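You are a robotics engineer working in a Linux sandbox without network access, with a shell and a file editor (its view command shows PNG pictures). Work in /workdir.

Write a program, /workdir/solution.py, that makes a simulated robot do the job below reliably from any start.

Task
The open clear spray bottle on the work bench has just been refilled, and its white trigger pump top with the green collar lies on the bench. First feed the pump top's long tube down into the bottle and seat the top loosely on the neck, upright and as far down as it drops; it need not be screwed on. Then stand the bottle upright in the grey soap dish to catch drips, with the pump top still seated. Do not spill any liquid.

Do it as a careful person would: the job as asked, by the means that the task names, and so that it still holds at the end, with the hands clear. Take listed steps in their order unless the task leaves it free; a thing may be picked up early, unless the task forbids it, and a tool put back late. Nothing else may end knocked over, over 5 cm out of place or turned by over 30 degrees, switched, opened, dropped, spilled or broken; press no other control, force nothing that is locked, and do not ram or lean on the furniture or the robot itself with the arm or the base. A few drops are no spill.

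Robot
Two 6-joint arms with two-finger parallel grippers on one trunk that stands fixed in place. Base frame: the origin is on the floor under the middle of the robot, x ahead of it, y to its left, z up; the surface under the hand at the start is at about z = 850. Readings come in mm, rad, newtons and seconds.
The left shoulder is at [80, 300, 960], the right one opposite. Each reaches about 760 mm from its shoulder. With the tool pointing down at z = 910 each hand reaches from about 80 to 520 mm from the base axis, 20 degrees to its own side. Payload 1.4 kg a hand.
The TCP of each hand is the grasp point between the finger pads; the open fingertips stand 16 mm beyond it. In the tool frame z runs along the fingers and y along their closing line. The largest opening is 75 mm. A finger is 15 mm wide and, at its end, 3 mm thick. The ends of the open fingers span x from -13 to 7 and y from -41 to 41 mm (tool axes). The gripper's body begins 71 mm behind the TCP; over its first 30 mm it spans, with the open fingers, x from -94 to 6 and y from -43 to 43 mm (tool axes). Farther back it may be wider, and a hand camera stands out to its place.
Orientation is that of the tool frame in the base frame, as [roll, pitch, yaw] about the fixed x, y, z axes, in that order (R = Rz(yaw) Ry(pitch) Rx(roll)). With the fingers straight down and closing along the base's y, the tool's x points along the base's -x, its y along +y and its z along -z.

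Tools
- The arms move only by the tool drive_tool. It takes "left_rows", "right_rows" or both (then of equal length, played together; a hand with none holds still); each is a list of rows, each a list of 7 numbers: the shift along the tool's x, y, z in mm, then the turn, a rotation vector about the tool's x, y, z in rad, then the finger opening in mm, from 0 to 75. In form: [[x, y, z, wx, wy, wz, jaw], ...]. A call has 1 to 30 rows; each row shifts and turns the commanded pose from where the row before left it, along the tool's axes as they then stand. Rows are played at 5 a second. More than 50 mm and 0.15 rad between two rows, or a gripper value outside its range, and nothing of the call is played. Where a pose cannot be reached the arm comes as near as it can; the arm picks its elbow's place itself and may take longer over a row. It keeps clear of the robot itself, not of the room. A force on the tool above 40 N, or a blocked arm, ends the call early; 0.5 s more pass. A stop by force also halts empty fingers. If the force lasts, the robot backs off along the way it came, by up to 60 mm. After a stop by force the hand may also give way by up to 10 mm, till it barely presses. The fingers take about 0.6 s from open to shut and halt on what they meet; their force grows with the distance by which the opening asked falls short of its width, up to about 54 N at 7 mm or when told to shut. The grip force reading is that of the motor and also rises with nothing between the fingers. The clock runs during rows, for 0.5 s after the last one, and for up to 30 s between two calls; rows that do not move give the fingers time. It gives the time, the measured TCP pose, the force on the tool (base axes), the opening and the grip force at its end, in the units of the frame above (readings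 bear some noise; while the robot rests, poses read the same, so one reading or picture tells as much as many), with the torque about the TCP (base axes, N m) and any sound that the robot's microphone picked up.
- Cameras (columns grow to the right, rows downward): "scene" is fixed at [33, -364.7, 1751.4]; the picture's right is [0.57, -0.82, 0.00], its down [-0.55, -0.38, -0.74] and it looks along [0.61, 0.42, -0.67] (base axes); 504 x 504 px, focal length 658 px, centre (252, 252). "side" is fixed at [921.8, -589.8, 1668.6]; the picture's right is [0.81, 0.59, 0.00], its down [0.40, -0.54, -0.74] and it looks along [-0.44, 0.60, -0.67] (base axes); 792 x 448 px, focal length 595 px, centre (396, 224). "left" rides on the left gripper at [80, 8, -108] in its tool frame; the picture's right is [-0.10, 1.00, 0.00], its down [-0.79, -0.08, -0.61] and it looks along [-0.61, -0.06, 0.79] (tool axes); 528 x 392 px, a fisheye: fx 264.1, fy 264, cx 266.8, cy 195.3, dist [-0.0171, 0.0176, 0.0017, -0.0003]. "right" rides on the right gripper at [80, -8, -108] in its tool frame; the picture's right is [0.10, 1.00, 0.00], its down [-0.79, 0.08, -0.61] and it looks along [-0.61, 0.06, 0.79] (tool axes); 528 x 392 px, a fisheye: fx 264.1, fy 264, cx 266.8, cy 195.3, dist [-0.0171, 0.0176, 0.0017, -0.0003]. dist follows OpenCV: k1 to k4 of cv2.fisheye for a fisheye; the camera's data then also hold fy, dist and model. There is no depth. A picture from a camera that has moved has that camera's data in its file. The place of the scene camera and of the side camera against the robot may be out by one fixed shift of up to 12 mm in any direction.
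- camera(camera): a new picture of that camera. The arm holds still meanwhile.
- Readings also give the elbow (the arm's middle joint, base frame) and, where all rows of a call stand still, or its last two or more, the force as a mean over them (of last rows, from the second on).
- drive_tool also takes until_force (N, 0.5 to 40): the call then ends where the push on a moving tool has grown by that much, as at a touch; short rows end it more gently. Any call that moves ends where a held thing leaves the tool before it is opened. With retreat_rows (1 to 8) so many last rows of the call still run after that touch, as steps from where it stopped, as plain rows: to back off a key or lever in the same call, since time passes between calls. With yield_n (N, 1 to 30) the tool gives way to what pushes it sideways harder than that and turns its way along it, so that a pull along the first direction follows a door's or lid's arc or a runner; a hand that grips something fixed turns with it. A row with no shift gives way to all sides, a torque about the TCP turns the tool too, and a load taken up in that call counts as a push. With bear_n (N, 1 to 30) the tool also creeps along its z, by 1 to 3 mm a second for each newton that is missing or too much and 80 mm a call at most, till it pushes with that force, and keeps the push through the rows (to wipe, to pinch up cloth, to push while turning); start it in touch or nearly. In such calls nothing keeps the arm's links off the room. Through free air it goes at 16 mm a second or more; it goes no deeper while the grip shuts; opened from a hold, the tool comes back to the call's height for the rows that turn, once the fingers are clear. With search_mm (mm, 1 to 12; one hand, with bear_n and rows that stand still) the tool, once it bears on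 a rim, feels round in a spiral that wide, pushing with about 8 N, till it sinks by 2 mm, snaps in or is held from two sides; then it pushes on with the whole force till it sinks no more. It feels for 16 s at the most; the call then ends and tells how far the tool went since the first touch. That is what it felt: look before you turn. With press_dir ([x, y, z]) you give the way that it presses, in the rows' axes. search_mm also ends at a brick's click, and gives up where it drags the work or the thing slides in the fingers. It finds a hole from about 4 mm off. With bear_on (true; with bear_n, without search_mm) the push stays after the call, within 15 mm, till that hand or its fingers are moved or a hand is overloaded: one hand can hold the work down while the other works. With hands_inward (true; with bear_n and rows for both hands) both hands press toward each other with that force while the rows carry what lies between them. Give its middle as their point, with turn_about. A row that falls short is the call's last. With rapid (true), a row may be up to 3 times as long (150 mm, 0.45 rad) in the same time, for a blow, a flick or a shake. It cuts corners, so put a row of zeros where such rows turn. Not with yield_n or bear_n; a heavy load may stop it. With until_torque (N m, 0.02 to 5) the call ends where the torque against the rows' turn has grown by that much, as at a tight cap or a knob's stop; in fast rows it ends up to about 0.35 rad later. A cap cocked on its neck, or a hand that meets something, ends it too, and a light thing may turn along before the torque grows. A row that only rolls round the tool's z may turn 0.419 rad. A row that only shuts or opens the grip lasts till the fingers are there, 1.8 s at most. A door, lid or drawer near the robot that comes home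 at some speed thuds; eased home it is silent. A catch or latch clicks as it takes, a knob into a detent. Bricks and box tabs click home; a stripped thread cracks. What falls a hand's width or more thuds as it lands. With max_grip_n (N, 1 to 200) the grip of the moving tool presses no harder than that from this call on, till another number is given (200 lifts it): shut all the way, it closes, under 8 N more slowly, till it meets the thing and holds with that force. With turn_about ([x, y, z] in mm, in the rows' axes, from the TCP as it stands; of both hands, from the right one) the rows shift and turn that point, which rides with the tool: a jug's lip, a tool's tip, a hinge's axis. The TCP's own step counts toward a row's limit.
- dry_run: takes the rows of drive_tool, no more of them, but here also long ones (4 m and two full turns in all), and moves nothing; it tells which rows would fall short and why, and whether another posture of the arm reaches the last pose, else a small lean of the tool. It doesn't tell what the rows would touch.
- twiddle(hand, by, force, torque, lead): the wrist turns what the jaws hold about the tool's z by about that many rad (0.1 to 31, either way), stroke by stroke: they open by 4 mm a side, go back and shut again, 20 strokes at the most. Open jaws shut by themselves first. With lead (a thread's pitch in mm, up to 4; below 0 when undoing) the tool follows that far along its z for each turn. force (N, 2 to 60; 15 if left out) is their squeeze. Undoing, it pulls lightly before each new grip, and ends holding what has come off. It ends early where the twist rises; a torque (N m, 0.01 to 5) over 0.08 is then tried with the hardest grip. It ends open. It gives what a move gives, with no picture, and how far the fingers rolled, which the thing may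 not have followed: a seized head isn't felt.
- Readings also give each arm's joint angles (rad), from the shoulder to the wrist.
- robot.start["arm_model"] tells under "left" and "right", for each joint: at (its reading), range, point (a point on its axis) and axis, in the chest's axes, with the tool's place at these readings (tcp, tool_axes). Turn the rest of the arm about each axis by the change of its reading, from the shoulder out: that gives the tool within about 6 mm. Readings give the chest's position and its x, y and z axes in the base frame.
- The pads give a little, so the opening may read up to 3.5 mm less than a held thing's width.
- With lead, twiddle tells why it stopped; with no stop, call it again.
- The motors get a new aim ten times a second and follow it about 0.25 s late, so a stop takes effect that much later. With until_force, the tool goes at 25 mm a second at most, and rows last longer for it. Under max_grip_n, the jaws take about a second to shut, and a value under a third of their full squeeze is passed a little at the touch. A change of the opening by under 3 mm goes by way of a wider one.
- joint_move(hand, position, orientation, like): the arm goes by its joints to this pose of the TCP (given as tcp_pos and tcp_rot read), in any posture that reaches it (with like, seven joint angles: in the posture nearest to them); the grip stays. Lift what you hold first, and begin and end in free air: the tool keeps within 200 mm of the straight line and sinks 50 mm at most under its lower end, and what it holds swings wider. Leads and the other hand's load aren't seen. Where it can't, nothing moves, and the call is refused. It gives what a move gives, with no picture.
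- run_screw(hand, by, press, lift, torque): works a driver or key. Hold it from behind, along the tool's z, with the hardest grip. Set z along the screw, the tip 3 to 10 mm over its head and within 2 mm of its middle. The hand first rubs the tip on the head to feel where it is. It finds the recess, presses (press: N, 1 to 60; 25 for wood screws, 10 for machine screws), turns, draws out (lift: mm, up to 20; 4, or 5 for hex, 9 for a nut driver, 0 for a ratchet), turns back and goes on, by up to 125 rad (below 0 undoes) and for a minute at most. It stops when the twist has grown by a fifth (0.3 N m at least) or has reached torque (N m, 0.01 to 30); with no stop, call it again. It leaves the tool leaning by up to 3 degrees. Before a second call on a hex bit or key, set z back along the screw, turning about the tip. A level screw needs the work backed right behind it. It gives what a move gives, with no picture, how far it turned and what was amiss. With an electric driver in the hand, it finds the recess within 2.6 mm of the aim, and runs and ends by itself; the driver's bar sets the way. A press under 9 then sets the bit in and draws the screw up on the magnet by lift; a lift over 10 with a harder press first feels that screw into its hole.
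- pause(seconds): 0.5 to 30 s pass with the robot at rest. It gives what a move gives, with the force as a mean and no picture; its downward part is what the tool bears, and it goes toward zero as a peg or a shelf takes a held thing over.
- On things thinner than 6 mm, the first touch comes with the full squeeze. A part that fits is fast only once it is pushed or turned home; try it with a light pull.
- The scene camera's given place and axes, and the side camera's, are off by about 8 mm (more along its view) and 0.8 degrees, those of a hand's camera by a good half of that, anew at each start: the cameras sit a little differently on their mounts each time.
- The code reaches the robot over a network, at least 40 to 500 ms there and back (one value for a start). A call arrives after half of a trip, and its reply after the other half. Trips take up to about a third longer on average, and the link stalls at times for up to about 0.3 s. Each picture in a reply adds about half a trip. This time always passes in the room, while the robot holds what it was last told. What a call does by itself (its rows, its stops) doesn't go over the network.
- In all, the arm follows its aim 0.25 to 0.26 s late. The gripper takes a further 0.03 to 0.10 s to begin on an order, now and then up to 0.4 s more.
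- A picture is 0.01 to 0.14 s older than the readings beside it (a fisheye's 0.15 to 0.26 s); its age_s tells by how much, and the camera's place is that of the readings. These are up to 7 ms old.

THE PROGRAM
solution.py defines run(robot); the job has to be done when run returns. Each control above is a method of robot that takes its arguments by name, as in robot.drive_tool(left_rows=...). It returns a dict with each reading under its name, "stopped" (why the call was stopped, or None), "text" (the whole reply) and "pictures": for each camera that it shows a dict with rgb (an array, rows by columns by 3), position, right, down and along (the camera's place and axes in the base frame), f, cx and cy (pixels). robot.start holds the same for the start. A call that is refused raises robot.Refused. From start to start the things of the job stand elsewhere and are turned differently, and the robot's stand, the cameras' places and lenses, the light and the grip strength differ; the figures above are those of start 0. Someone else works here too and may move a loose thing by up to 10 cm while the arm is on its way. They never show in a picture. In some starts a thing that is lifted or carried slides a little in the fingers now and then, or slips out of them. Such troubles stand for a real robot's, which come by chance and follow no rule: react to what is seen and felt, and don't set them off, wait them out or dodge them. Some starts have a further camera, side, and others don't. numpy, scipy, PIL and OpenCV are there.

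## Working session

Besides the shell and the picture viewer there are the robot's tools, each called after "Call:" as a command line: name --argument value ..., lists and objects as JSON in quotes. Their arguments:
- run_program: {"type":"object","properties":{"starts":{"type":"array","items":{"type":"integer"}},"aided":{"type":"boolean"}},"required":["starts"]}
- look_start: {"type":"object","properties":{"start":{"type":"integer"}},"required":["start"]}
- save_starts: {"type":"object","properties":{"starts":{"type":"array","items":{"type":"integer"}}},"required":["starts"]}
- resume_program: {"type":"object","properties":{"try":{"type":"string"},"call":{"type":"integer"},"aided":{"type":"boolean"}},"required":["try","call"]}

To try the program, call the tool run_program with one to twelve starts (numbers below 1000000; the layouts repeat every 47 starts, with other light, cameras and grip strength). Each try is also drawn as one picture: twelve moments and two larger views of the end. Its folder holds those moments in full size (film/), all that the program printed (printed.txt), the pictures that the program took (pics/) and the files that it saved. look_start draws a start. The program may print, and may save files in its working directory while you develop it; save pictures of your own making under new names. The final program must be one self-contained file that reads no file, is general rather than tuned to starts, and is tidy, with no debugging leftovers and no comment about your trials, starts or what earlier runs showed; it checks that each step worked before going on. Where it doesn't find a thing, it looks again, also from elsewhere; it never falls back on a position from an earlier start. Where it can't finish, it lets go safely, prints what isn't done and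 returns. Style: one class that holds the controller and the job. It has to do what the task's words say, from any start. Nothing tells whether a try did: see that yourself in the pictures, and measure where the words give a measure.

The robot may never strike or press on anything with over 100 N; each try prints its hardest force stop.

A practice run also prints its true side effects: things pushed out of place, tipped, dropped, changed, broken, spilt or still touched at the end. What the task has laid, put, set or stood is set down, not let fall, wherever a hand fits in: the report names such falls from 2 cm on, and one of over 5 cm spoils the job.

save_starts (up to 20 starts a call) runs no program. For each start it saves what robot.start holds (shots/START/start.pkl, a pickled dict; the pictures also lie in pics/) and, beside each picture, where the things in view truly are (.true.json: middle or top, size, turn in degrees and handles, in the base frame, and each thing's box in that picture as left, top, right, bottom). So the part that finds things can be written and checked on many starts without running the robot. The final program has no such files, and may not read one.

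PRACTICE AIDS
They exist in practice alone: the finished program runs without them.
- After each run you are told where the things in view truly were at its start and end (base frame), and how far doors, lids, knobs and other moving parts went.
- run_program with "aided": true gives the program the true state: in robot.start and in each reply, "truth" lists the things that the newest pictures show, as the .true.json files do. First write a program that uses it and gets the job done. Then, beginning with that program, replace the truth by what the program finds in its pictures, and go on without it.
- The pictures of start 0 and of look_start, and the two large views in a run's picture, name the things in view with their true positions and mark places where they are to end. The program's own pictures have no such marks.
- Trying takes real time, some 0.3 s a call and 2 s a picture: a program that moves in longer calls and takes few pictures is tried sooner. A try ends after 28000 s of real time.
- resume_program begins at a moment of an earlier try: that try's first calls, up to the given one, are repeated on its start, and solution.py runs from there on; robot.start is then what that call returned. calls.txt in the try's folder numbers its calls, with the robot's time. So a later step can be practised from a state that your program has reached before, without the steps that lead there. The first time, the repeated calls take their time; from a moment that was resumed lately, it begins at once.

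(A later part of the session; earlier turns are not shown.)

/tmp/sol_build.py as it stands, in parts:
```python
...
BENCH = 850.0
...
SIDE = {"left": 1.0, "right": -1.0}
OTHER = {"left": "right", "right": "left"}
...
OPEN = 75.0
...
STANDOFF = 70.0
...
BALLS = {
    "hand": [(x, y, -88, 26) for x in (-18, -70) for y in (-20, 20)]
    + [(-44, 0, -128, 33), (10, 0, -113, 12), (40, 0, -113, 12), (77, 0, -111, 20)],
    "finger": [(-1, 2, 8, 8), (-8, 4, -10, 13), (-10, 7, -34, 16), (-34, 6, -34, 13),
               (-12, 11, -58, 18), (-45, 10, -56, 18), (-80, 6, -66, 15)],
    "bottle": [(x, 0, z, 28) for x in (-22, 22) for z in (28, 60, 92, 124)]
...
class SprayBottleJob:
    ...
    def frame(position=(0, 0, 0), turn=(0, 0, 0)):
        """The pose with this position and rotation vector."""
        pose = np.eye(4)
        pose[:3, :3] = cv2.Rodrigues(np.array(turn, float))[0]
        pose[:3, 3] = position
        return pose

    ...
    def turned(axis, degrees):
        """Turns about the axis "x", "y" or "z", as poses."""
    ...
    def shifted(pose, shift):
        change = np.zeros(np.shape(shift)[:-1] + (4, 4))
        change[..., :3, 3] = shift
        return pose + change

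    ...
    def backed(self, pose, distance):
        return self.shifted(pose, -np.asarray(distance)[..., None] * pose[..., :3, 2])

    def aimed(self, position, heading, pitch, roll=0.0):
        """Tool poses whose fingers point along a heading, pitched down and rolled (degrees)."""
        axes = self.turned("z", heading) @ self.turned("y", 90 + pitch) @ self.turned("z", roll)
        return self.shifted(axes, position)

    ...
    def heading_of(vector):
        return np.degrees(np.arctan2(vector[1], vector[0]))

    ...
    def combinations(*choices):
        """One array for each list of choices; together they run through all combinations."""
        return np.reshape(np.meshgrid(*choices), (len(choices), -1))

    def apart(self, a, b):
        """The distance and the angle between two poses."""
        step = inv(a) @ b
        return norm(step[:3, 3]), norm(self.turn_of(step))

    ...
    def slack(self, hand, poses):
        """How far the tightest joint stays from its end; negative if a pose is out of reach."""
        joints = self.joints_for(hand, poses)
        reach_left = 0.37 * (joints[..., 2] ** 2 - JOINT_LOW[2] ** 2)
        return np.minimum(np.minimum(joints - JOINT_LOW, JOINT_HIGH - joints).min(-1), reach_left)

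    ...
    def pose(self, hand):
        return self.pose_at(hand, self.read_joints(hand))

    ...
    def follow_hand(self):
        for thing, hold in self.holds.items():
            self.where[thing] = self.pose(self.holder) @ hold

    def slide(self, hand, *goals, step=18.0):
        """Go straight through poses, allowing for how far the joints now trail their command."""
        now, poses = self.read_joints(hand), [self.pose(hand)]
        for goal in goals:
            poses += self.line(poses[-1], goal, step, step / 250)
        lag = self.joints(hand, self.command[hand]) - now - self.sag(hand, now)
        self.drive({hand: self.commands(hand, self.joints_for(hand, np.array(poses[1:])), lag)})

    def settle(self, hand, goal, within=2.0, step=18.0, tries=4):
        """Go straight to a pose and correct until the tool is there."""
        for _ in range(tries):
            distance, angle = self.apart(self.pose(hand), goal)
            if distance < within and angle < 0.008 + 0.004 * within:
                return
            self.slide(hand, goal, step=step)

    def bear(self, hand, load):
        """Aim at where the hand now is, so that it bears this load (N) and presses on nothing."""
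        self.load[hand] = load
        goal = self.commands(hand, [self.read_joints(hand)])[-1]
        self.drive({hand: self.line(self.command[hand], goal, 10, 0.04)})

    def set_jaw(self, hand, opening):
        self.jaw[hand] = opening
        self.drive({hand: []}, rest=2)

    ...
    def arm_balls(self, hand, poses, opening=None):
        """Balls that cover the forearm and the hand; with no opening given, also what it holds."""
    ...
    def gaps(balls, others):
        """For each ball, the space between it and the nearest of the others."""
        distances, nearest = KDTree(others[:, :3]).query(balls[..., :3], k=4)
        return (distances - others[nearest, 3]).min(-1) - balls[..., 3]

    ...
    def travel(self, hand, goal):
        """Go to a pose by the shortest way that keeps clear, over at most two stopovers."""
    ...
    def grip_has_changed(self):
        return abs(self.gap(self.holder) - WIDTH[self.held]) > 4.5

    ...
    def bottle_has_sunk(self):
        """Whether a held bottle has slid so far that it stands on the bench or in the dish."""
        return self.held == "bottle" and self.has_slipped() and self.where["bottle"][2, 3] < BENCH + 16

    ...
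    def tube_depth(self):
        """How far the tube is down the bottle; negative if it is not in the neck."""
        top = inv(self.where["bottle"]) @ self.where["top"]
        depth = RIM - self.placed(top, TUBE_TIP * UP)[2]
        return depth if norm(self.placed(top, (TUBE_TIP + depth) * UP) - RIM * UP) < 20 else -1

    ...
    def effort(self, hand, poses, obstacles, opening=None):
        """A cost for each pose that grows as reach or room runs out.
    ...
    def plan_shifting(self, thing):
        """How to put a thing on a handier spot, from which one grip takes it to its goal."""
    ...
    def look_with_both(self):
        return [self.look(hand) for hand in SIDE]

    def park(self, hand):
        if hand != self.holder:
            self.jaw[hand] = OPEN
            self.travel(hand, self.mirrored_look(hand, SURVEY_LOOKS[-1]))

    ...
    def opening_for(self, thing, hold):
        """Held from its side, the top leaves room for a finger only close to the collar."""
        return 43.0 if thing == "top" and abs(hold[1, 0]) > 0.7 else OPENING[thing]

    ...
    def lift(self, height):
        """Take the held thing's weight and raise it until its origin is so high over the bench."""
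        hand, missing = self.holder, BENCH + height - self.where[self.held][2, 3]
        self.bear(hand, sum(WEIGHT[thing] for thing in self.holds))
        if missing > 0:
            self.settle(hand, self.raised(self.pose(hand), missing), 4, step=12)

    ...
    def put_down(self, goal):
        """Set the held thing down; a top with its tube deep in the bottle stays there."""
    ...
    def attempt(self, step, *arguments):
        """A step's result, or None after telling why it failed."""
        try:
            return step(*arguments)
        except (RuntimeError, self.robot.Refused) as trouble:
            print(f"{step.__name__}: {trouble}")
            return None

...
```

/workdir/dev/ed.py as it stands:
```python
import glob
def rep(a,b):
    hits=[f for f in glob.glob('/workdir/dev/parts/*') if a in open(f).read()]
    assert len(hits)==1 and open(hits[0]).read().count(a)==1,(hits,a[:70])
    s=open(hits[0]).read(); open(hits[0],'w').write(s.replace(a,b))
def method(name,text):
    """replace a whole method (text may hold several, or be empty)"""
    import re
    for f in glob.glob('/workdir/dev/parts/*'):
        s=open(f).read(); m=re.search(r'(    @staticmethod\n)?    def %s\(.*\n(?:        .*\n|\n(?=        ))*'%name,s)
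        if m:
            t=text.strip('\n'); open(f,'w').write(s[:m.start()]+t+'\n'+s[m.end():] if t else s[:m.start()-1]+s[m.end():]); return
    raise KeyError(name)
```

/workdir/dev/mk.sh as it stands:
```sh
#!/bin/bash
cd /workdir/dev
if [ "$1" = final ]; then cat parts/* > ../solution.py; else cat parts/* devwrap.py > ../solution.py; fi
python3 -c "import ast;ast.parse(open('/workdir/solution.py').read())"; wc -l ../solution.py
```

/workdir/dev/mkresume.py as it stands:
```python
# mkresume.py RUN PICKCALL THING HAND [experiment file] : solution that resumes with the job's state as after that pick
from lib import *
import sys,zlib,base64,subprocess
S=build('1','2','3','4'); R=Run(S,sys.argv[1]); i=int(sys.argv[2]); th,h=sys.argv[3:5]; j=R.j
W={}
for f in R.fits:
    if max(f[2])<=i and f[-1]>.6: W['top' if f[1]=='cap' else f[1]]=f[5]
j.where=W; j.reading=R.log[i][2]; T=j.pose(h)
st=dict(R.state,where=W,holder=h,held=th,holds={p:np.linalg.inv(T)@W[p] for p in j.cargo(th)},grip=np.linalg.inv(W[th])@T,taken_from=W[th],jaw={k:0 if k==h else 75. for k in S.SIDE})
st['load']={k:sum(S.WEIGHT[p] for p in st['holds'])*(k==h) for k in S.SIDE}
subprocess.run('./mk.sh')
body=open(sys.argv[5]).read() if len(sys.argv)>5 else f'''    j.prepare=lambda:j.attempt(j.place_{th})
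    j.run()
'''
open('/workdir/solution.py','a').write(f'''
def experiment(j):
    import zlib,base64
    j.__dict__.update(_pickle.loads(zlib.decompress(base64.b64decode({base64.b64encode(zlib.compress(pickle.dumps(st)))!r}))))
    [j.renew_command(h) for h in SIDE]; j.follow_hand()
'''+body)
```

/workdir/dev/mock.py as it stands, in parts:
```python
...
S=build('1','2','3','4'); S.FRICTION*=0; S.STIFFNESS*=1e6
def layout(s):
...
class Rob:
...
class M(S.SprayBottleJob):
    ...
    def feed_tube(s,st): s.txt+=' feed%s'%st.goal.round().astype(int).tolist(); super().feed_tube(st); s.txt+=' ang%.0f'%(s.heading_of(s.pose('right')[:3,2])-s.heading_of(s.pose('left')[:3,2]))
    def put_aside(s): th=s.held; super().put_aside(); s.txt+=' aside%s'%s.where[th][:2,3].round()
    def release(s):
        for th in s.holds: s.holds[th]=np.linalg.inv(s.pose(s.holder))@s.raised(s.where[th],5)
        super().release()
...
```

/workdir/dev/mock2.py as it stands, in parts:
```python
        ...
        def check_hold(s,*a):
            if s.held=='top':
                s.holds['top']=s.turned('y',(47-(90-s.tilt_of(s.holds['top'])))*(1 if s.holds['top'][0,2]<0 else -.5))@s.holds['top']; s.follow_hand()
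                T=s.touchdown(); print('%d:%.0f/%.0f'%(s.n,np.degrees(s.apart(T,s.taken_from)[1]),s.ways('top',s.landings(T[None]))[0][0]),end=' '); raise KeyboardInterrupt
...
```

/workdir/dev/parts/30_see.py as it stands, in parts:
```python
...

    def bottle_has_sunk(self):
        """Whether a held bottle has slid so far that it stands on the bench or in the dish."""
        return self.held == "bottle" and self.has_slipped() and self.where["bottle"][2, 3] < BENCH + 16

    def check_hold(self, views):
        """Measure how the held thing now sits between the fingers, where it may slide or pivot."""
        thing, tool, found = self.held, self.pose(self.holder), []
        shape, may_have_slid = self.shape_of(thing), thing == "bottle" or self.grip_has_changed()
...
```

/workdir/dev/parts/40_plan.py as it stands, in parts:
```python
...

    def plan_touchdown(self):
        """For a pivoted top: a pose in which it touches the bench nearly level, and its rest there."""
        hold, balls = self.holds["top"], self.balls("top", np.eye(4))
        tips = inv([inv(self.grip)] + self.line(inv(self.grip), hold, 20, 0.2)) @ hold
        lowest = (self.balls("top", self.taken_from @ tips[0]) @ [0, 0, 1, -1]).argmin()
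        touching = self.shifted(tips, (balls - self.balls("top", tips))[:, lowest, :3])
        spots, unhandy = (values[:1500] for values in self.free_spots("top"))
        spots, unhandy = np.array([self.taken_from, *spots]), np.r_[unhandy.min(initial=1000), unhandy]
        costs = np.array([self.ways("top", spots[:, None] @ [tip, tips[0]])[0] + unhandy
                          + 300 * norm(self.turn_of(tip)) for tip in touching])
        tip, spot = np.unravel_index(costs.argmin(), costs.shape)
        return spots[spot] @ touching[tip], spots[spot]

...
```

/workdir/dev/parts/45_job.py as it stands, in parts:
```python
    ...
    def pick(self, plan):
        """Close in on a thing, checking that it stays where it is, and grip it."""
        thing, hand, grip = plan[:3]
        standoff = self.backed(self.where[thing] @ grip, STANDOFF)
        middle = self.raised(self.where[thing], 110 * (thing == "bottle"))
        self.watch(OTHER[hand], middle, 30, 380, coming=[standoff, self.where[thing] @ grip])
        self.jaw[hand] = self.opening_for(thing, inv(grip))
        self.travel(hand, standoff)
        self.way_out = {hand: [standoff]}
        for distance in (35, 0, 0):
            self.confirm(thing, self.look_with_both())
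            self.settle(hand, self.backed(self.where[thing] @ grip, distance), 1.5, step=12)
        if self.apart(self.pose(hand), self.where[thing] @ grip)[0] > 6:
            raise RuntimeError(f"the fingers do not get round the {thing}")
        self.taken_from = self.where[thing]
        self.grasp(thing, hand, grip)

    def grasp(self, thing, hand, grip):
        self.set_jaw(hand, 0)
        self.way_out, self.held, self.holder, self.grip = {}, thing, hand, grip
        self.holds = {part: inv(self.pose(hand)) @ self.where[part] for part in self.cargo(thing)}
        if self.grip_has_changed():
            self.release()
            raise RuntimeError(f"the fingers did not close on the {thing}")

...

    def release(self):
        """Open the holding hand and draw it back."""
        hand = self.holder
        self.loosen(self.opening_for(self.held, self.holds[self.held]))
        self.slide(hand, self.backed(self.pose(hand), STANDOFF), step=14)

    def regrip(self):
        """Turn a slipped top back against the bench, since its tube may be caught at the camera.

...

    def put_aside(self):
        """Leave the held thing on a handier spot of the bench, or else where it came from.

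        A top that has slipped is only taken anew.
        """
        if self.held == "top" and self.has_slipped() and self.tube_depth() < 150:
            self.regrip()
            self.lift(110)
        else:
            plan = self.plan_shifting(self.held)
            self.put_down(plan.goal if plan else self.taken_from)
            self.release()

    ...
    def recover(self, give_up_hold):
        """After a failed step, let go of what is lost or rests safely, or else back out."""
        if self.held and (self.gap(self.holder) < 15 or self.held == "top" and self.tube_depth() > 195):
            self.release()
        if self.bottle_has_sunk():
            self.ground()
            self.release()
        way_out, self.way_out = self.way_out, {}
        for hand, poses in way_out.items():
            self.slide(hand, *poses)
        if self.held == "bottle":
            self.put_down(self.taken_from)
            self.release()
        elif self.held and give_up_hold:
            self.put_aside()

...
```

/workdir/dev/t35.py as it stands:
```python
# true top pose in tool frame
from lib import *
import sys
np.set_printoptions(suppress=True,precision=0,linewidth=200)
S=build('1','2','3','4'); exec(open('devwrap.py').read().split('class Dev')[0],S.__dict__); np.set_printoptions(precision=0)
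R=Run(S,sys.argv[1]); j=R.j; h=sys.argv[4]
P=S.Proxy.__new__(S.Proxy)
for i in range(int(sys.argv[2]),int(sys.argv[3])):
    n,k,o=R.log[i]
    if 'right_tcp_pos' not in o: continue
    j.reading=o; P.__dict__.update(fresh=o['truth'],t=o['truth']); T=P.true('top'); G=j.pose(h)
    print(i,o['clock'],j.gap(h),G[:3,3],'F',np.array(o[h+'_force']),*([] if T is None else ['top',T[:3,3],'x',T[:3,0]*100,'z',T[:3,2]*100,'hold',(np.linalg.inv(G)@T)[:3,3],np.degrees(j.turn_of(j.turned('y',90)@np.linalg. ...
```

```bash
cd /workdir/dev; cp -r parts old/parts_031; cat > /tmp/e1.py <<'E'
from ed import *
method('plan_touchdown','''    def plan_straightening(self):
        """Where to hold a pivoted top, and in that tool's frame the other hand's way with the tube."""
        hand, helper, hold = self.holder, OTHER[self.holder], self.holds["top"]
        fork = self.backed(self.aimed((190, -190 * hold[1, 2], 0), 90 * SIDE[hand], 0, -90 * SIDE[hand]), -12)
        pivots = np.linspace(self.pivot_of(hold), self.pivot_of(inv(self.grip)) - 3, 14)
        forks = self.frame(hold[:3, 3]) @ self.turned("y", pivots) @ fork
        *place, heading, pitch = self.combinations(
            range(330, 571, 40), range(-150, 151, 75), range(1100, 1351, 50), (30, 45, 60), (-15, 0))
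        tools = self.aimed(np.transpose(place), -heading * SIDE[hand], pitch)
        ends = np.vstack([forks[[0, -1]], self.backed(forks[[0, -1]], STANDOFF)])
        obstacles = self.obstacles() + [0, 0, 0, 20]
        costs = self.effort(hand, tools, obstacles) + np.maximum(self.bench_edge + 90 - place[0], 0) / 5
        costs += self.effort(helper, tools[:, None] @ ends, obstacles, OPEN).mean(1) + place[2] / 50
        if np.isinf(costs.min()):
            raise RuntimeError("there is no room to straighten the top")
        return tools[costs.argmin()], forks
''')
method('regrip','''    def straighten(self):
        """Lead the tube of a pivoted top back with the other hand, as it may be caught at the camera."""
        hand, helper = self.holder, OTHER[self.holder]
        tool, forks = self.plan_straightening()
        self.park(helper)
        self.travel(hand, tool)
        forks = self.pose(hand) @ forks
        self.travel(helper, self.backed(forks[0], STANDOFF))
        self.settle(helper, forks[0], 4)
        self.set_jaw(helper, 12)
        self.attempt(self.slide, helper, *forks)
        self.set_jaw(helper, OPEN)
        self.slide(helper, self.backed(self.pose(helper), STANDOFF))
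        self.holds["top"] = inv(self.grip)
        self.check_hold(self.look_with_both())
''')
method('loosen','')
method('release','''    def release(self):
        """Open the holding hand and draw it back."""
        hand, opening = self.holder, self.opening_for(self.held, self.holds[self.held])
        self.bear(hand, 0)
        self.way_out, self.holder, self.held, self.holds = {}, None, None, {}
        self.set_jaw(hand, opening)
        self.slide(hand, self.backed(self.pose(hand), STANDOFF), step=14)
''')
rep('''        self.taken_from = self.where[thing]
        self.grasp(thing, hand, grip)

    def grasp(self, thing, hand, grip):
        self.set_jaw(hand, 0)
        self.way_out, self.held, self.holder, self.grip = {}, thing, hand, grip
''','''        self.set_jaw(hand, 0)
        self.held, self.holder, self.grip = thing, hand, grip
        self.way_out, self.taken_from = {}, self.where[thing]
''')
method('put_aside','''    def put_aside(self):
        """Leave the held thing on a handier spot of the bench, or else where it came from.

        A top that has pivoted in the fingers is only straightened.
        """
        if self.has_pivoted() and self.tube_depth() < 0:
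            self.straighten()
        else:
            plan = self.plan_shifting(self.held)
            self.put_down(plan.goal if plan else self.taken_from)
            self.release()
''')
method('has_slipped','''    def pivot_of(self, hold):
        """How far the tube of a held top is turned toward the camera, in degrees."""
        return self.heading_of((-hold[0, 2], hold[2, 2]))

    def has_pivoted(self):
        return (self.held == "top"
                and abs(self.pivot_of(self.holds["top"]) - self.pivot_of(inv(self.grip))) > 12)
''')
method('bottle_has_sunk','''    def bottle_has_sunk(self):
        """Whether a held bottle has slid so far that it stands on the bench or in the dish."""
        if self.held != "bottle" or self.where["bottle"][2, 3] > BENCH + 16:
            return False
        distance, angle = self.apart(inv(self.holds["bottle"]), self.grip)
        return distance > 16 or angle > 0.35 or self.grip_has_changed()
''')
E
PYTHONPATH=. python3 /tmp/e1.py; grep -n "has_slipped\|regrip\|loosen\|grasp" parts/* devwrap.py mock*.py; cat mock2.py; cat mock.py | head -70
```

```text
import mock,sys,warnings
from mock import *
warnings.simplefilter('ignore')
J=S.SprayBottleJob
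mode=sys.argv[1]; L=[int(a) for a in sys.argv[2:]] or [n for n in range(47) if n not in (4,15,30,44)]
if mode=='pivot':
    class P(M):
        def check_hold(s,*a):
            if s.held=='top':
                s.holds['top']=s.turned('y',(47-(90-s.tilt_of(s.holds['top'])))*(1 if s.holds['top'][0,2]<0 else -.5))@s.holds['top']; s.follow_hand()
                T=s.touchdown(); print('%d:%.0f/%.0f'%(s.n,np.degrees(s.apart(T,s.taken_from)[1]),s.ways('top',s.landings(T[None]))[0][0]),end=' '); raise KeyboardInterrupt
    mock.M=P
    for s in L:
        P.n=s
        try: go(s)
        except KeyboardInterrupt: pass
if mode=='side':
    for s in L:
        def mod(W,edge):
            r=np.random.default_rng(s); T=W['top']; h,p,ro=S.TOP_RESTS[1+s%2]
            for _ in range(99):
                X=J.aimed(J,[T[0,3]+r.uniform(-40,40),T[1,3]+r.uniform(-30,60),850+h],-90+r.uniform(-35,35),p,ro)
                b=J.balls('top',X)
                if b[:,0].min()>edge and J.gaps(b,np.vstack([J.balls(k,W[k]) for k in('bottle','dish')])).min()>0: break
            W['top']=X; print('  side',ro,X[:2,3].round(),'%.0f'%J.heading_of(X[:3,2]),end=' ')
        go(s,mod)
from lib import *
import sys,time
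S=build('1','2','3','4'); S.FRICTION*=0; S.STIFFNESS*=1e6
def layout(s):
    t={}
    for k in starts():
        if k%47==s:
            for c in ('left','right','side','scene'):
                try: t.update(truth(k,c))
                except FileNotFoundError: pass
            break
    J=S.SprayBottleJob; W={'bottle':tpose(t,'spray bottle'),'dish':tpose(t,'soap dish')}
    c=t['spray head']['centre']
    W['top']=ttop(t) if s==27 else J.shifted(J.turned('z',-91)@J.turned('y',79),[c[0]-1,c[1]-78,902.7])
    edge=[v['centre'][0]-211 for n,v in t.items() if 'drawer' in n][0]
    cl=[np.r_[v['centre'],60 if 'jug' in n else 35] for n,v in t.items() if any(w in n for w in('jug','sponge','funnel','vial','bar of'))]
    return load(k),W,edge,np.array(cl)
class Rob:
    class Refused(Exception): pass
    def __init__(s,st): s.start=st; s.o=dict(st); s.o['text']=''; s.o['stopped']=None; s.rows=0; s.calls=0; s.room=99
    def drive_tool(s,max_grip_n,**k):
        s.o=dict(s.o); s.calls+=1; j=s.job; P={h:[j.read_pose(h)] for h in S.SIDE}
        for n,rows in k.items():
            h=n[:-5]; T=j.read_pose(h); assert 0<len(rows)<=30
            for r in rows:
                assert np.linalg.norm(r[:3])<=50 and np.linalg.norm(r[3:6])<=.15
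                T=T@j.frame(r[:3],r[3:6]); P[h].append(T)
            s.o[h+'_tcp_pos']=T[:3,3]; s.o[h+'_tcp_rot']=Rot.from_matrix(T[:3,:3]).as_euler('xyz'); s.o[h+'_finger_gap']=max(r[6],getattr(j,'w',36))
        A,B=(j.arm_balls(h,np.array(P[h])) for h in S.SIDE)
        s.room=min(s.room,(np.linalg.norm(A[:,:,None,:3]-B[:,None,:,:3],axis=-1)-A[:,:,None,3]-B[:,None,:,3]).min())
        s.rows+=len(rows); return s.o
class M(S.SprayBottleJob):
    looks=0
    def look(s,h): s.looks+=1; return {'hand':h}
    def calibrate(s,v): return 999
    def find_bench_edge(s,v): s.bench_edge=s.edge; s.where=dict(s.W)
    def map_clutter(s,v): s.clutter=s.cl
    def locate(s,*a): return True
    def locate_top(s,v):
        if s.tube_depth()>0:
            for h in S.SIDE: s.watch(h,s.raised(s.where['bottle'],233),8,290)
        return True
    def confirm(s,*a): pass
    def check_hold(s,*a): pass
    def sight_neck(s): return np.zeros(3)
    def cheapest(s,th,c,*a):
        s.c=c.min(initial=999); return super().cheapest(th,c,*a)
    def pick(s,p):
        s.w=S.WIDTH[p.thing]; s.txt+=' c%.0f'%s.c
        T=s.where[p.thing]@p.grip; s.txt+=' %s:%s(%.0f,%.0f)'%(p.hand[0],p.thing,s.heading_of(p.grip[:3,2] if p.thing=='top' else T[:3,2]),s.tilt_of(p.grip)-90); super().pick(p)
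    def shows_dish(s,v): return True
    def feed_tube(s,st): s.txt+=' feed%s'%st.goal.round().astype(int).tolist(); super().feed_tube(st); s.txt+=' ang%.0f'%(s.heading_of(s.pose('right')[:3,2])-s.heading_of(s.pose('left')[:3,2]))
    def put_aside(s): th=s.held; super().put_aside(); s.txt+=' aside%s'%s.where[th][:2,3].round()
    def release(s):
        for th in s.holds: s.holds[th]=np.linalg.inv(s.pose(s.holder))@s.raised(s.where[th],5)
        super().release()
def go(s,mod=None):
    st,W,edge,cl=layout(s)
    if mod: mod(W,edge)
    r=Rob(st); j=M(r); r.job=j; j.W,j.edge,j.cl,j.txt=W,edge,cl,''; t=time.time(); j.run()
    print(s,'g%d'%r.room,j.txt,'| rows',r.rows,'calls',r.calls,'pics',j.looks,'%.0fs'%(time.time()-t),flush=True)
if __name__=='__main__':
    import warnings; warnings.simplefilter('ignore')
    for s in [int(a) for a in sys.argv[1:]] or sorted({k%47 for k in starts()}): go(s)
```

```bash
cd /workdir/dev; python3 - <<'E'
s=open('mock2.py').read()
a=s.index("                s.holds['top']=s.turned"); b=s.index("    mock.M=P")
s=s[:a]+'''                s.holds['top']=s.turned('y',47-s.pivot_of(s.holds['top']))@s.holds['top']; s.follow_hand()
                T,F=s.plan_straightening(); h=s.holder; B=S.BALLS['top']; S.BALLS['top']=B[:6]
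                g=s.gaps(s.arm_balls(S.OTHER[h],T@F,75),s.arm_balls(h,T)).min(); S.BALLS['top']=B
                print('%d%s:%s h%.0f g%.0f s%.2f'%(s.n,h[0],T[:3,3].astype(int).tolist(),s.heading_of(T[:3,2]),g,min(s.slack(h,T),s.slack(S.OTHER[h],T@F).min())),end=' | ')
                s.check_hold=lambda *a:0; s.straighten(); s.park(S.OTHER[h]); raise KeyboardInterrupt
'''+s[b:]
open('mock2.py','w').write(s)
E
time python3 mock2.py pivot
```

```text
0r:[450, -150, 1150] h30 g4 s0.34 | 1r:[450, -150, 1150] h30 g3 s0.34 | 2r:[450, -150, 1150] h30 g3 s0.34 | 3r:[530, 0, 1150] h45 g2 s0.50 | 5r:[450, -75, 1150] h45 g2 s0.42 | 6r:[450, -150, 1150] h30 g3 s0.34 | 7r:[450, -150, 1150] h30 g3 s0.34 | 8r:[450, -75, 1150] h30 g2 s0.46 | 9r:[530, 0, 1150] h30 g1 s0.52 | 10r:[530, 75, 1150] h30 g2 s0.46 | 11r:[490, 150, 1250] h30 g3 s0.34 | 12r:[530, 150, 1200] h30 g1 s0.37 | 13r:[450, -150, 1150] h30 g3 s0.34 | 14r:[450, -150, 1150] h30 g4 s0.34 | 16r:[450, -75, 1150] h45 g3 s0.42 | 17r:[450, -150, 1300] h45 g3 s0.33 | 18r:[450, -75, 1150] h45 g2 s0.42 | 19r:[570, 150, 1150] h30 g2 s0.35 | 20r:[570, 150, 1150] h45 g3 s0.37 | 21r:[450, -150, 1150] h30 g3 s0.34 | 22r:[570, 0, 1150] h30 g3 s0.58 | 23r:[530, -150, 1150] h60 g3 s0.39 | 24r:[450, -150, 1150] h30 g3 s0.34 | 25r:[450, -150, 1150] h30 g3 s0.34 | 26r:[450, -75, 1150] h45 g3 s0.42 | advance: there is no room to straighten the top
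advance: there is no room to straighten the top
recover: there is no room to straighten the top
advance: there is no room to straighten the top
recover: there is no room to straighten the top
advance: there is no room to straighten the top
recover: there is no room to straighten the top
advance: there is no room to straighten the top
recover: there is no room to straighten the top
Not done: the bottle is not seen standing in the dish with its top seated.
27 g48  c73 r:bottle(29,0) aside[470.  60.] c179 r:top(-90,16) | rows 540 calls 83 pics 78 3s
28r:[570, 150, 1150] h30 g2 s0.35 | 29r:[570, 0, 1150] h30 g3 s0.58 | 31r:[490, -150, 1150] h45 g3 s0.40 | 32r:[570, 150, 1150] h30 g2 s0.35 | 33r:[450, -150, 1150] h30 g3 s0.34 | 34r:[530, 75, 1150] h30 g1 s0.47 | 35r:[490, 75, 1200] h60 g2 s0.50 | 36r:[490, -150, 1150] h45 g3 s0.40 | 37r:[450, -150, 1150] h30 g4 s0.34 | 38r:[490, -150, 1150] h45 g3 s0.40 | 39r:[450, -75, 1150] h30 g2 s0.46 | 40r:[450, -150, 1150] h30 g4 s0.34 | 41r:[530, 75, 1150] h60 g3 s0.43 | 42r:[530, 75, 1150] h30 g3 s0.46 | 43r:[570, 75, 1150] h30 g3 s0.53 | 45r:[490, 0, 1150] h60 g3 s0.44 | 46r:[450, -150, 1150] h30 g2 s0.34 | 
real	0m37.418s
user	0m36.128s
sys	0m1.246s
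```

```bash
cd /workdir/dev; grep -n "def straighten\|def plan_straightening\|def has_pivoted" parts/*; cat > /tmp/p5.py <<'E'
from mock import *
from numpy.linalg import inv
from scipy.spatial.distance import cdist
np.set_printoptions(suppress=True,precision=2,linewidth=200)
st,W,edge,cl=layout(0); j=M(Rob(st)); hand='right'
hold=j.shifted(j.turned('y',47-90),(-3,0,-15))
for L,ang,d,op in ((190,90,12,75),(190,90,12,56),(190,105,10,56),(195,105,10,56),(190,110,10,56),(190,120,10,56)):
    fork = j.backed(j.aimed((L, 0, 0), -ang, 0, 90), -d)
    forks = j.frame(hold[:3, 3]) @ j.turned("y", np.linspace(47,-3,14)) @ fork
    T=j.aimed((450,-75,1150),45,0)
    A=j.arm_balls('left',T@forks,op); B=j.arm_balls('right',T,32)
    G=np.array([cdist(a[:,:3],B[:,:3])-a[:,3:]-B[:,3] for a in A])
    print(L,ang,d,op,G.min().round(),np.unravel_index(G.argmin(),G.shape),j.slack('left',T@forks).min().round(2))
E
PYTHONPATH=.:$PYTHONPATH python3 /tmp/p5.py
```

```text
parts/30_see.py:249:    def has_pivoted(self):
parts/40_plan.py:134:    def plan_straightening(self):
parts/45_job.py:127:    def straighten(self):
190 90 12 75 10.0 (np.int64(3), np.int64(26), np.int64(15)) 0.33
190 90 12 56 8.0 (np.int64(2), np.int64(26), np.int64(15)) 0.33
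190 105 10 56 20.0 (np.int64(2), np.int64(26), np.int64(15)) -0.04
195 105 10 56 24.0 (np.int64(2), np.int64(26), np.int64(15)) -0.05
190 110 10 56 23.0 (np.int64(2), np.int64(26), np.int64(15)) -0.18
190 120 10 56 28.0 (np.int64(2), np.int64(24), np.int64(15)) -0.44
```

```bash
cd /workdir/dev; cat > /tmp/e1.py <<'E'
from ed import *
method('plan_straightening','''    def plan_straightening(self):
        """Where to hold a pivoted top, and in that tool's frame the other hand's way with the tube."""
        hand, hold, side = self.holder, self.holds["top"], SIDE[self.holder]
        fork = self.backed(self.aimed((190, -190 * hold[1, 2], 0), 104 * side, 0, -90 * side), -10)
        pivots = np.linspace(self.pivot_of(hold), self.pivot_of(inv(self.grip)) - 3, 14)
        forks = self.frame(hold[:3, 3]) @ self.turned("y", pivots) @ fork
        *place, heading, pitch = self.combinations(
            range(330, 571, 40), range(-150, 151, 75), range(1100, 1351, 50), range(0, 61, 15), (-15, 0, 15))
        tools = self.aimed(np.transpose(place), -heading * side, pitch)
        ends = np.vstack([forks[[0, -1]], self.backed(forks[[0, -1]], STANDOFF)])
        obstacles = self.obstacles() + [0, 0, 0, 20]
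        costs = self.effort(hand, tools, obstacles) + np.maximum(self.bench_edge + 90 - place[0], 0) / 5
        costs += self.effort(OTHER[hand], tools[:, None] @ ends, obstacles, OPEN).mean(1) + place[2] / 50
        return (tools[costs.argmin()], forks) if costs.min() < np.inf else None
''')
rep('''    def straighten(self):
''','''    def straighten(self, tool, forks):
''')
rep('''        tool, forks = self.plan_straightening()
''','')
rep('''        if self.has_pivoted() and self.tube_depth() < 0:
            self.straighten()
''','''        straightening = self.has_pivoted() and self.tube_depth() < 0 and self.plan_straightening()
        if straightening:
            self.straighten(*straightening)
''')
E
PYTHONPATH=. python3 /tmp/e1.py; sed -i 's/s.straighten();/s.straighten(T,F);/' mock2.py; python3 mock2.py pivot 0 1 3 5 9 10 11 12 17 19 20 22 23 28 31 32 34 35 41 43 45
```

```text
0r:[570, -150, 1200] h30 g15 s0.38 | 1r:[530, -150, 1200] h30 g14 s0.43 | 3r:[530, -75, 1250] h60 g13 s0.45 | 5r:[490, -150, 1250] h30 g13 s0.44 | 9r:[530, 0, 1250] h30 g12 s0.37 | 10r:[490, 0, 1250] h45 g13 s0.35 | 11r:[490, 0, 1350] h15 g14 s0.31 | 12r:[490, -75, 1300] h15 g12 s0.31 | 17r:[490, 0, 1350] h15 g14 s0.31 | 19r:[450, 0, 1300] h45 g13 s0.49 | 20r:[490, 0, 1250] h60 g14 s0.35 | 22r:[570, 0, 1250] h30 g14 s0.43 | 23r:[530, -150, 1250] h60 g14 s0.30 | 28r:[530, 75, 1250] h45 g13 s0.33 | 31r:[490, -150, 1250] h45 g14 s0.36 | 32r:[530, 75, 1250] h45 g13 s0.33 | 34r:[490, 0, 1250] h45 g12 s0.36 | 35r:[490, 75, 1250] h60 g13 s0.32 | 41r:[570, 0, 1250] h30 g14 s0.43 | 43r:[570, 75, 1250] h45 g14 s0.32 | 45r:[530, 0, 1250] h60 g14 s0.40 | 
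```

```bash
cd /workdir/dev; cat > /tmp/x1.txt <<'E'
    s=j; s.lift(110); s.check_hold(s.look_with_both())
    hand, helper = s.holder, OTHER[s.holder]
    tool,forks=s.plan_straightening()
    s.park(helper); s.travel(hand, tool)
    forks = s.pose(hand) @ forks
    s.travel(helper, s.backed(forks[0], STANDOFF))
    s.settle(helper, forks[0], 4); s.look_with_both()
    s.set_jaw(helper, 12)
    for F in np.array_split(forks,7): s.attempt(s.slide, helper, *F)
    s.set_jaw(helper, OPEN)
    s.slide(helper, s.backed(s.pose(helper), STANDOFF))
    s.holds["top"] = inv(s.grip)
    s.check_hold(s.look_with_both())
E
python3 mkresume.py 024_start32 123 top right /tmp/x1.txt
```

```text
1556 ../solution.py
```

Call:
resume_program --try "024_start32" --call 126 --aided true

```text
start 32: the program ran to its end; ended at 268 s after 24 calls; force stops 0; side effects: spray bench/cap is still touched; spray bench trigger is still touched; picture: runs/032_start32/film.png
truly, at the start (base frame, mm): spray head middle [462.0, -55.0, 883.0], turned -91.0 degrees; spray bottle middle [701.0, -36.0, 969.0], turned 11.0 degrees; soap dish middle [723.0, 104.0, 862.0], turned 50.0 degrees; spray nozzle middle [461.0, -182.0, 859.0], turned to 90.0 degrees (shut 0.0, open 90.0); trigger middle [461.0, -148.0, 868.0], turned to -0.0 degrees (shut 0.0, open 19.0); left bench drawer middle [621.0, 407.0, 712.0], slid to 0.0 (shut 0.0, open 340.0); measuring jug middle [703.0, -370.0, 922.0], turned -120.0 degrees; middle bench drawer middle [621.0, -120.0, 712.0], slid to 0.0 (shut 0.0, open 340.0); scouring sponge middle [750.0, 450.0, 865.0]; bottle brush middle [588.0, -700.0, 882.0], turned -88.0 degrees; right bench drawer middle [621.0, -647.0, 712.0], slid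 to 0.0 (shut 0.0, open 340.0)
truly, at the end (base frame, mm): spray head middle [491.0, 92.0, 1172.0], turned 44.0 degrees; spray bottle middle [560.0, 2.0, 969.0], turned 92.0 degrees; soap dish middle [723.0, 104.0, 862.0], turned 50.0 degrees; trigger middle [494.0, 87.0, 1266.0], turned to -0.0 degrees (shut 0.0, open 19.0); spray nozzle middle [497.0, 87.0, 1301.0], turned to 90.0 degrees (shut 0.0, open 90.0); scouring sponge middle [750.0, 450.0, 865.0]; left bench drawer middle [621.0, 407.0, 712.0], slid to 0.0 (shut 0.0, open 340.0)
truly, parts that move: spray nozzle turns from 0 (shut) to 90 (open) degrees: 90 at the start, 90 to 90 on the way, 90 at the end; trigger turns from 0 (shut) to 19 (open) degrees: -0 at the start, -0 to -0 on the way, -0 at the end; left bench drawer slides from 0 (shut) to 340 (open) mm: 0 at the start, 0 to 0 on the way, 0 at the end; middle bench drawer slides from 0 (shut) to 340 (open) mm: 0 at the start, 0 to 0 on the way, 0 at the end; right bench drawer slides from 0 (shut) to 340 (open) mm: 0 at the start, 0 to 0 on the way, 0 at the end; utility room light switch turns from -7 (shut) to 7 (open) degrees: 7 at the start, 7 to 7 on the way, 7 at the end; bathroom light switch turns from -7 (shut) to 7 (open) degrees: 7 at the start, 7 to 7 on the way, 7 at the end
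```

```bash
cd /workdir/dev; r=$(ls ../runs | tail -1); echo $r; cut -c1-200 ../runs/$r/dbg.txt; python3 t35.py $r 5 40 right 2>/dev/null; python3 t35.py $r 8 40 left 2>/dev/null | cut -c1-60
```

```text
032_start32
3 lift 110 err 2.6 1.8 -5.5 / 15 -53 1
5 check_hold [ -4.5  -0.9 -10.8] [-11.8  46.2 -14.5] err 2.0 -3.7 -6.3 / -3 -0 -3  q 0.32 0.34 0.30 0.34 0.25 0.46 0.23 0.60 0.32 0.60 0.08 0.32 0.18
24 check_hold [  1.3   0.1 -15.4] [  0.1  -6.1 -10.7] err 6.9 -2.3 1.3 / 1 0 4  q 0.56 0.55 0.48 0.44 0.48 0.40 0.50 0.34 0.43 0.42 0.44 0.35 0.28
6 224.5 32.0 [ 465. -135.  952.] F [2. 0. 1.] top [ 460. -135.  969.] x [-12.  66. -74.] z [ 19. -72. -67.] hold [ -1.  -1. -18.] [ -8.  46. -12.]
7 231.5 31.2 [ 532.   40. 1219.] F [6. 2. 3.] top [ 513.   24. 1221.] x [ 25.  61. -75.] z [84. 24. 48.] hold [  1.   1. -25.] [ -8.  46. -13.]
8 235.0 31.2 [ 492.   75. 1248.] F [5. 2. 2.] top [ 477.   57. 1242.] x [ 63.  60. -50.] z [23. 47. 85.] hold [  0.   4. -24.] [ -8.  46. -13.]
9 240.4 30.8 [ 491.   75. 1248.] F [4. 2. 1.] top [ 476.   58. 1242.] x [ 63.  60. -50.] z [23. 47. 85.] hold [  0.   4. -24.] [ -8.  46. -12.]
10 242.8 30.8 [ 491.   75. 1248.] F [4. 2. 2.] top [ 476.   58. 1242.] x [ 63.  60. -50.] z [23. 47. 85.] hold [  0.   4. -24.] [ -8.  46. -12.]
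13 249.4 30.8 [ 491.   76. 1248.] F [3. 2. 1.] top [ 475.   58. 1242.] x [ 63.  60. -50.] z [23. 47. 85.] hold [ -0.   5. -24.] [ -8.  46. -12.]
14 251.2 31.2 [ 490.   77. 1248.] F [4. 2. 1.] top [ 474.   59. 1243.] x [ 62.  60. -50.] z [23. 47. 85.] hold [ -1.   5. -24.] [ -8.  46. -12.]
15 253.1 31.2 [ 486.   80. 1256.] F [ 4.  4. -0.] top [ 469.   64. 1250.] x [ 63.  62. -46.] z [19. 45. 87.] hold [ -0.   7. -23.] [ -8.  46. -12.]
16 255.5 30.8 [ 487.   79. 1252.] F [3. 3. 1.] top [ 472.   66. 1245.] x [ 69.  71. -13.] z [ 3. 15. 99.] hold [  2.   7. -20.] [ -5.  24. -14.]
17 257.2 30.8 [ 487.   79. 1252.] F [2. 2. 1.] top [ 472.   66. 1245.] x [69. 72. -5.] z [ -1.   8. 100.] hold [  2.   7. -20.] [ -4.  19. -14.]
18 259.0 30.8 [ 487.   79. 1252.] F [3. 2. 1.] top [ 473.   67. 1245.] x [70. 71. 10.] z [-8. -6. 99.] hold [  2.   7. -19.] [ -3.  10. -15.]
19 260.9 30.8 [ 488.   79. 1252.] F [3. 2. 1.] top [ 473.   68. 1245.] x [69. 69. 24.] z [-15. -18.  97.] hold [  2.   7. -18.] [ -2.   2. -15.]
20 262.8 30.8 [ 488.   78. 1253.] F [ 3.  3. -1.] top [ 474.   69. 1246.] x [66. 65. 37.] z [-22. -31.  93.] hold [  2.   8. -17.] [ -0.  -6. -15.]
21 264.5 30.8 [ 488.   78. 1253.] F [3. 3. 1.] top [ 474.   69. 1246.] x [66. 65. 37.] z [-22. -31.  93.] hold [  2.   8. -17.] [ -0.  -6. -15.]
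22 266.9 30.8 [ 488.   78. 1253.] F [2. 2. 0.] top [ 474.   68. 1246.] x [66. 65. 37.] z [-22. -30.  93.] hold [  2.   7. -17.] [ -0.  -6. -15.]
8 235.0 74.9 [ 326.  355. 1121.] F [ 1. -2. -2.] top [ 477. 
9 240.4 74.9 [ 393.   -7. 1074.] F [-3.  2.  0.] top [ 476. 
10 242.8 74.9 [ 458.  -37. 1093.] F [-3.  2.  0.] top [ 476.
13 249.4 12.1 [ 459.  -39. 1092.] F [-1.  0.  0.] top [ 475.
14 251.2 12.1 [ 460.  -30. 1086.] F [ 0. -3.  0.] top [ 474.
15 253.1 12.5 [ 462.  -22. 1091.] F [-3. -4.  3.] top [ 469.
16 255.5 12.1 [ 496.   33. 1062.] F [-0. -2.  2.] top [ 472.
17 257.2 12.1 [ 505.   46. 1061.] F [-1. -2.  2.] top [ 472.
18 259.0 12.1 [ 520.   73. 1061.] F [-4. -1. -0.] top [ 473.
19 260.9 12.1 [ 534.   95. 1066.] F [-2. -0. -2.] top [ 473.
20 262.8 12.1 [ 547.  118. 1076.] F [-2. -1. -1.] top [ 474.
21 264.5 74.9 [ 550.  123. 1078.] F [-1. -1. -2.] top [ 474.
22 266.9 74.9 [ 495.  164. 1064.] F [ 2. -2.  1.] top [ 474.
```

```bash
cd /workdir/dev; python3 mkresume.py 025_start28 139 top right
```

```text
1556 ../solution.py
```

Call:
resume_program --try "025_start28" --call 142 --aided true

```text
start 28: the program ran to its end; ended at 502 s after 151 calls; force stops 0; side effects: none; picture: runs/033_start28/film.png
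truly, at the start (base frame, mm): spray head middle [471.0, -55.0, 883.0], turned -91.0 degrees; spray bottle middle [694.0, 3.0, 969.0], turned 140.0 degrees; soap dish middle [574.0, 189.0, 862.0], turned 55.0 degrees; spray nozzle middle [470.0, -182.0, 859.0], turned to 90.0 degrees (shut 0.0, open 90.0); trigger middle [470.0, -148.0, 868.0], turned to -0.0 degrees (shut 0.0, open 19.0); left bench drawer middle [621.0, 407.0, 712.0], slid to 0.0 (shut 0.0, open 340.0); measuring jug middle [713.0, -370.0, 922.0], turned -120.0 degrees; middle bench drawer middle [621.0, -120.0, 712.0], slid to 0.0 (shut 0.0, open 340.0); scouring sponge middle [750.0, 450.0, 865.0]; bottle brush middle [597.0, -700.0, 882.0], turned -88.0 degrees; right bench drawer middle [621.0, -647.0, 712.0], slid to 0.0 (shut 0.0, open 340.0)
truly, at the end (base frame, mm): spray head middle [580.0, 191.0, 1013.0], turned -59.0 degrees; spray bottle middle [580.0, 191.0, 978.0], turned 56.0 degrees; soap dish middle [574.0, 189.0, 862.0], turned 55.0 degrees; trigger middle [597.0, 163.0, 1102.0], turned to -0.0 degrees (shut 0.0, open 19.0); spray nozzle middle [605.0, 150.0, 1134.0], turned to 90.0 degrees (shut 0.0, open 90.0); measuring jug middle [713.0, -370.0, 922.0], turned -120.0 degrees
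truly, parts that move: spray nozzle turns from 0 (shut) to 90 (open) degrees: 90 at the start, 90 to 90 on the way, 90 at the end; trigger turns from 0 (shut) to 19 (open) degrees: -0 at the start, -0 to -0 on the way, -0 at the end; left bench drawer slides from 0 (shut) to 340 (open) mm: 0 at the start, 0 to 0 on the way, 0 at the end; middle bench drawer slides from 0 (shut) to 340 (open) mm: 0 at the start, 0 to 0 on the way, 0 at the end; right bench drawer slides from 0 (shut) to 340 (open) mm: 0 at the start, 0 to 0 on the way, 0 at the end; utility room light switch turns from -7 (shut) to 7 (open) degrees: 7 at the start, 7 to 7 on the way, 7 at the end; bathroom light switch turns from -7 (shut) to 7 (open) degrees: 7 at the start, 7 to 7 on the way, 7 at the end
```

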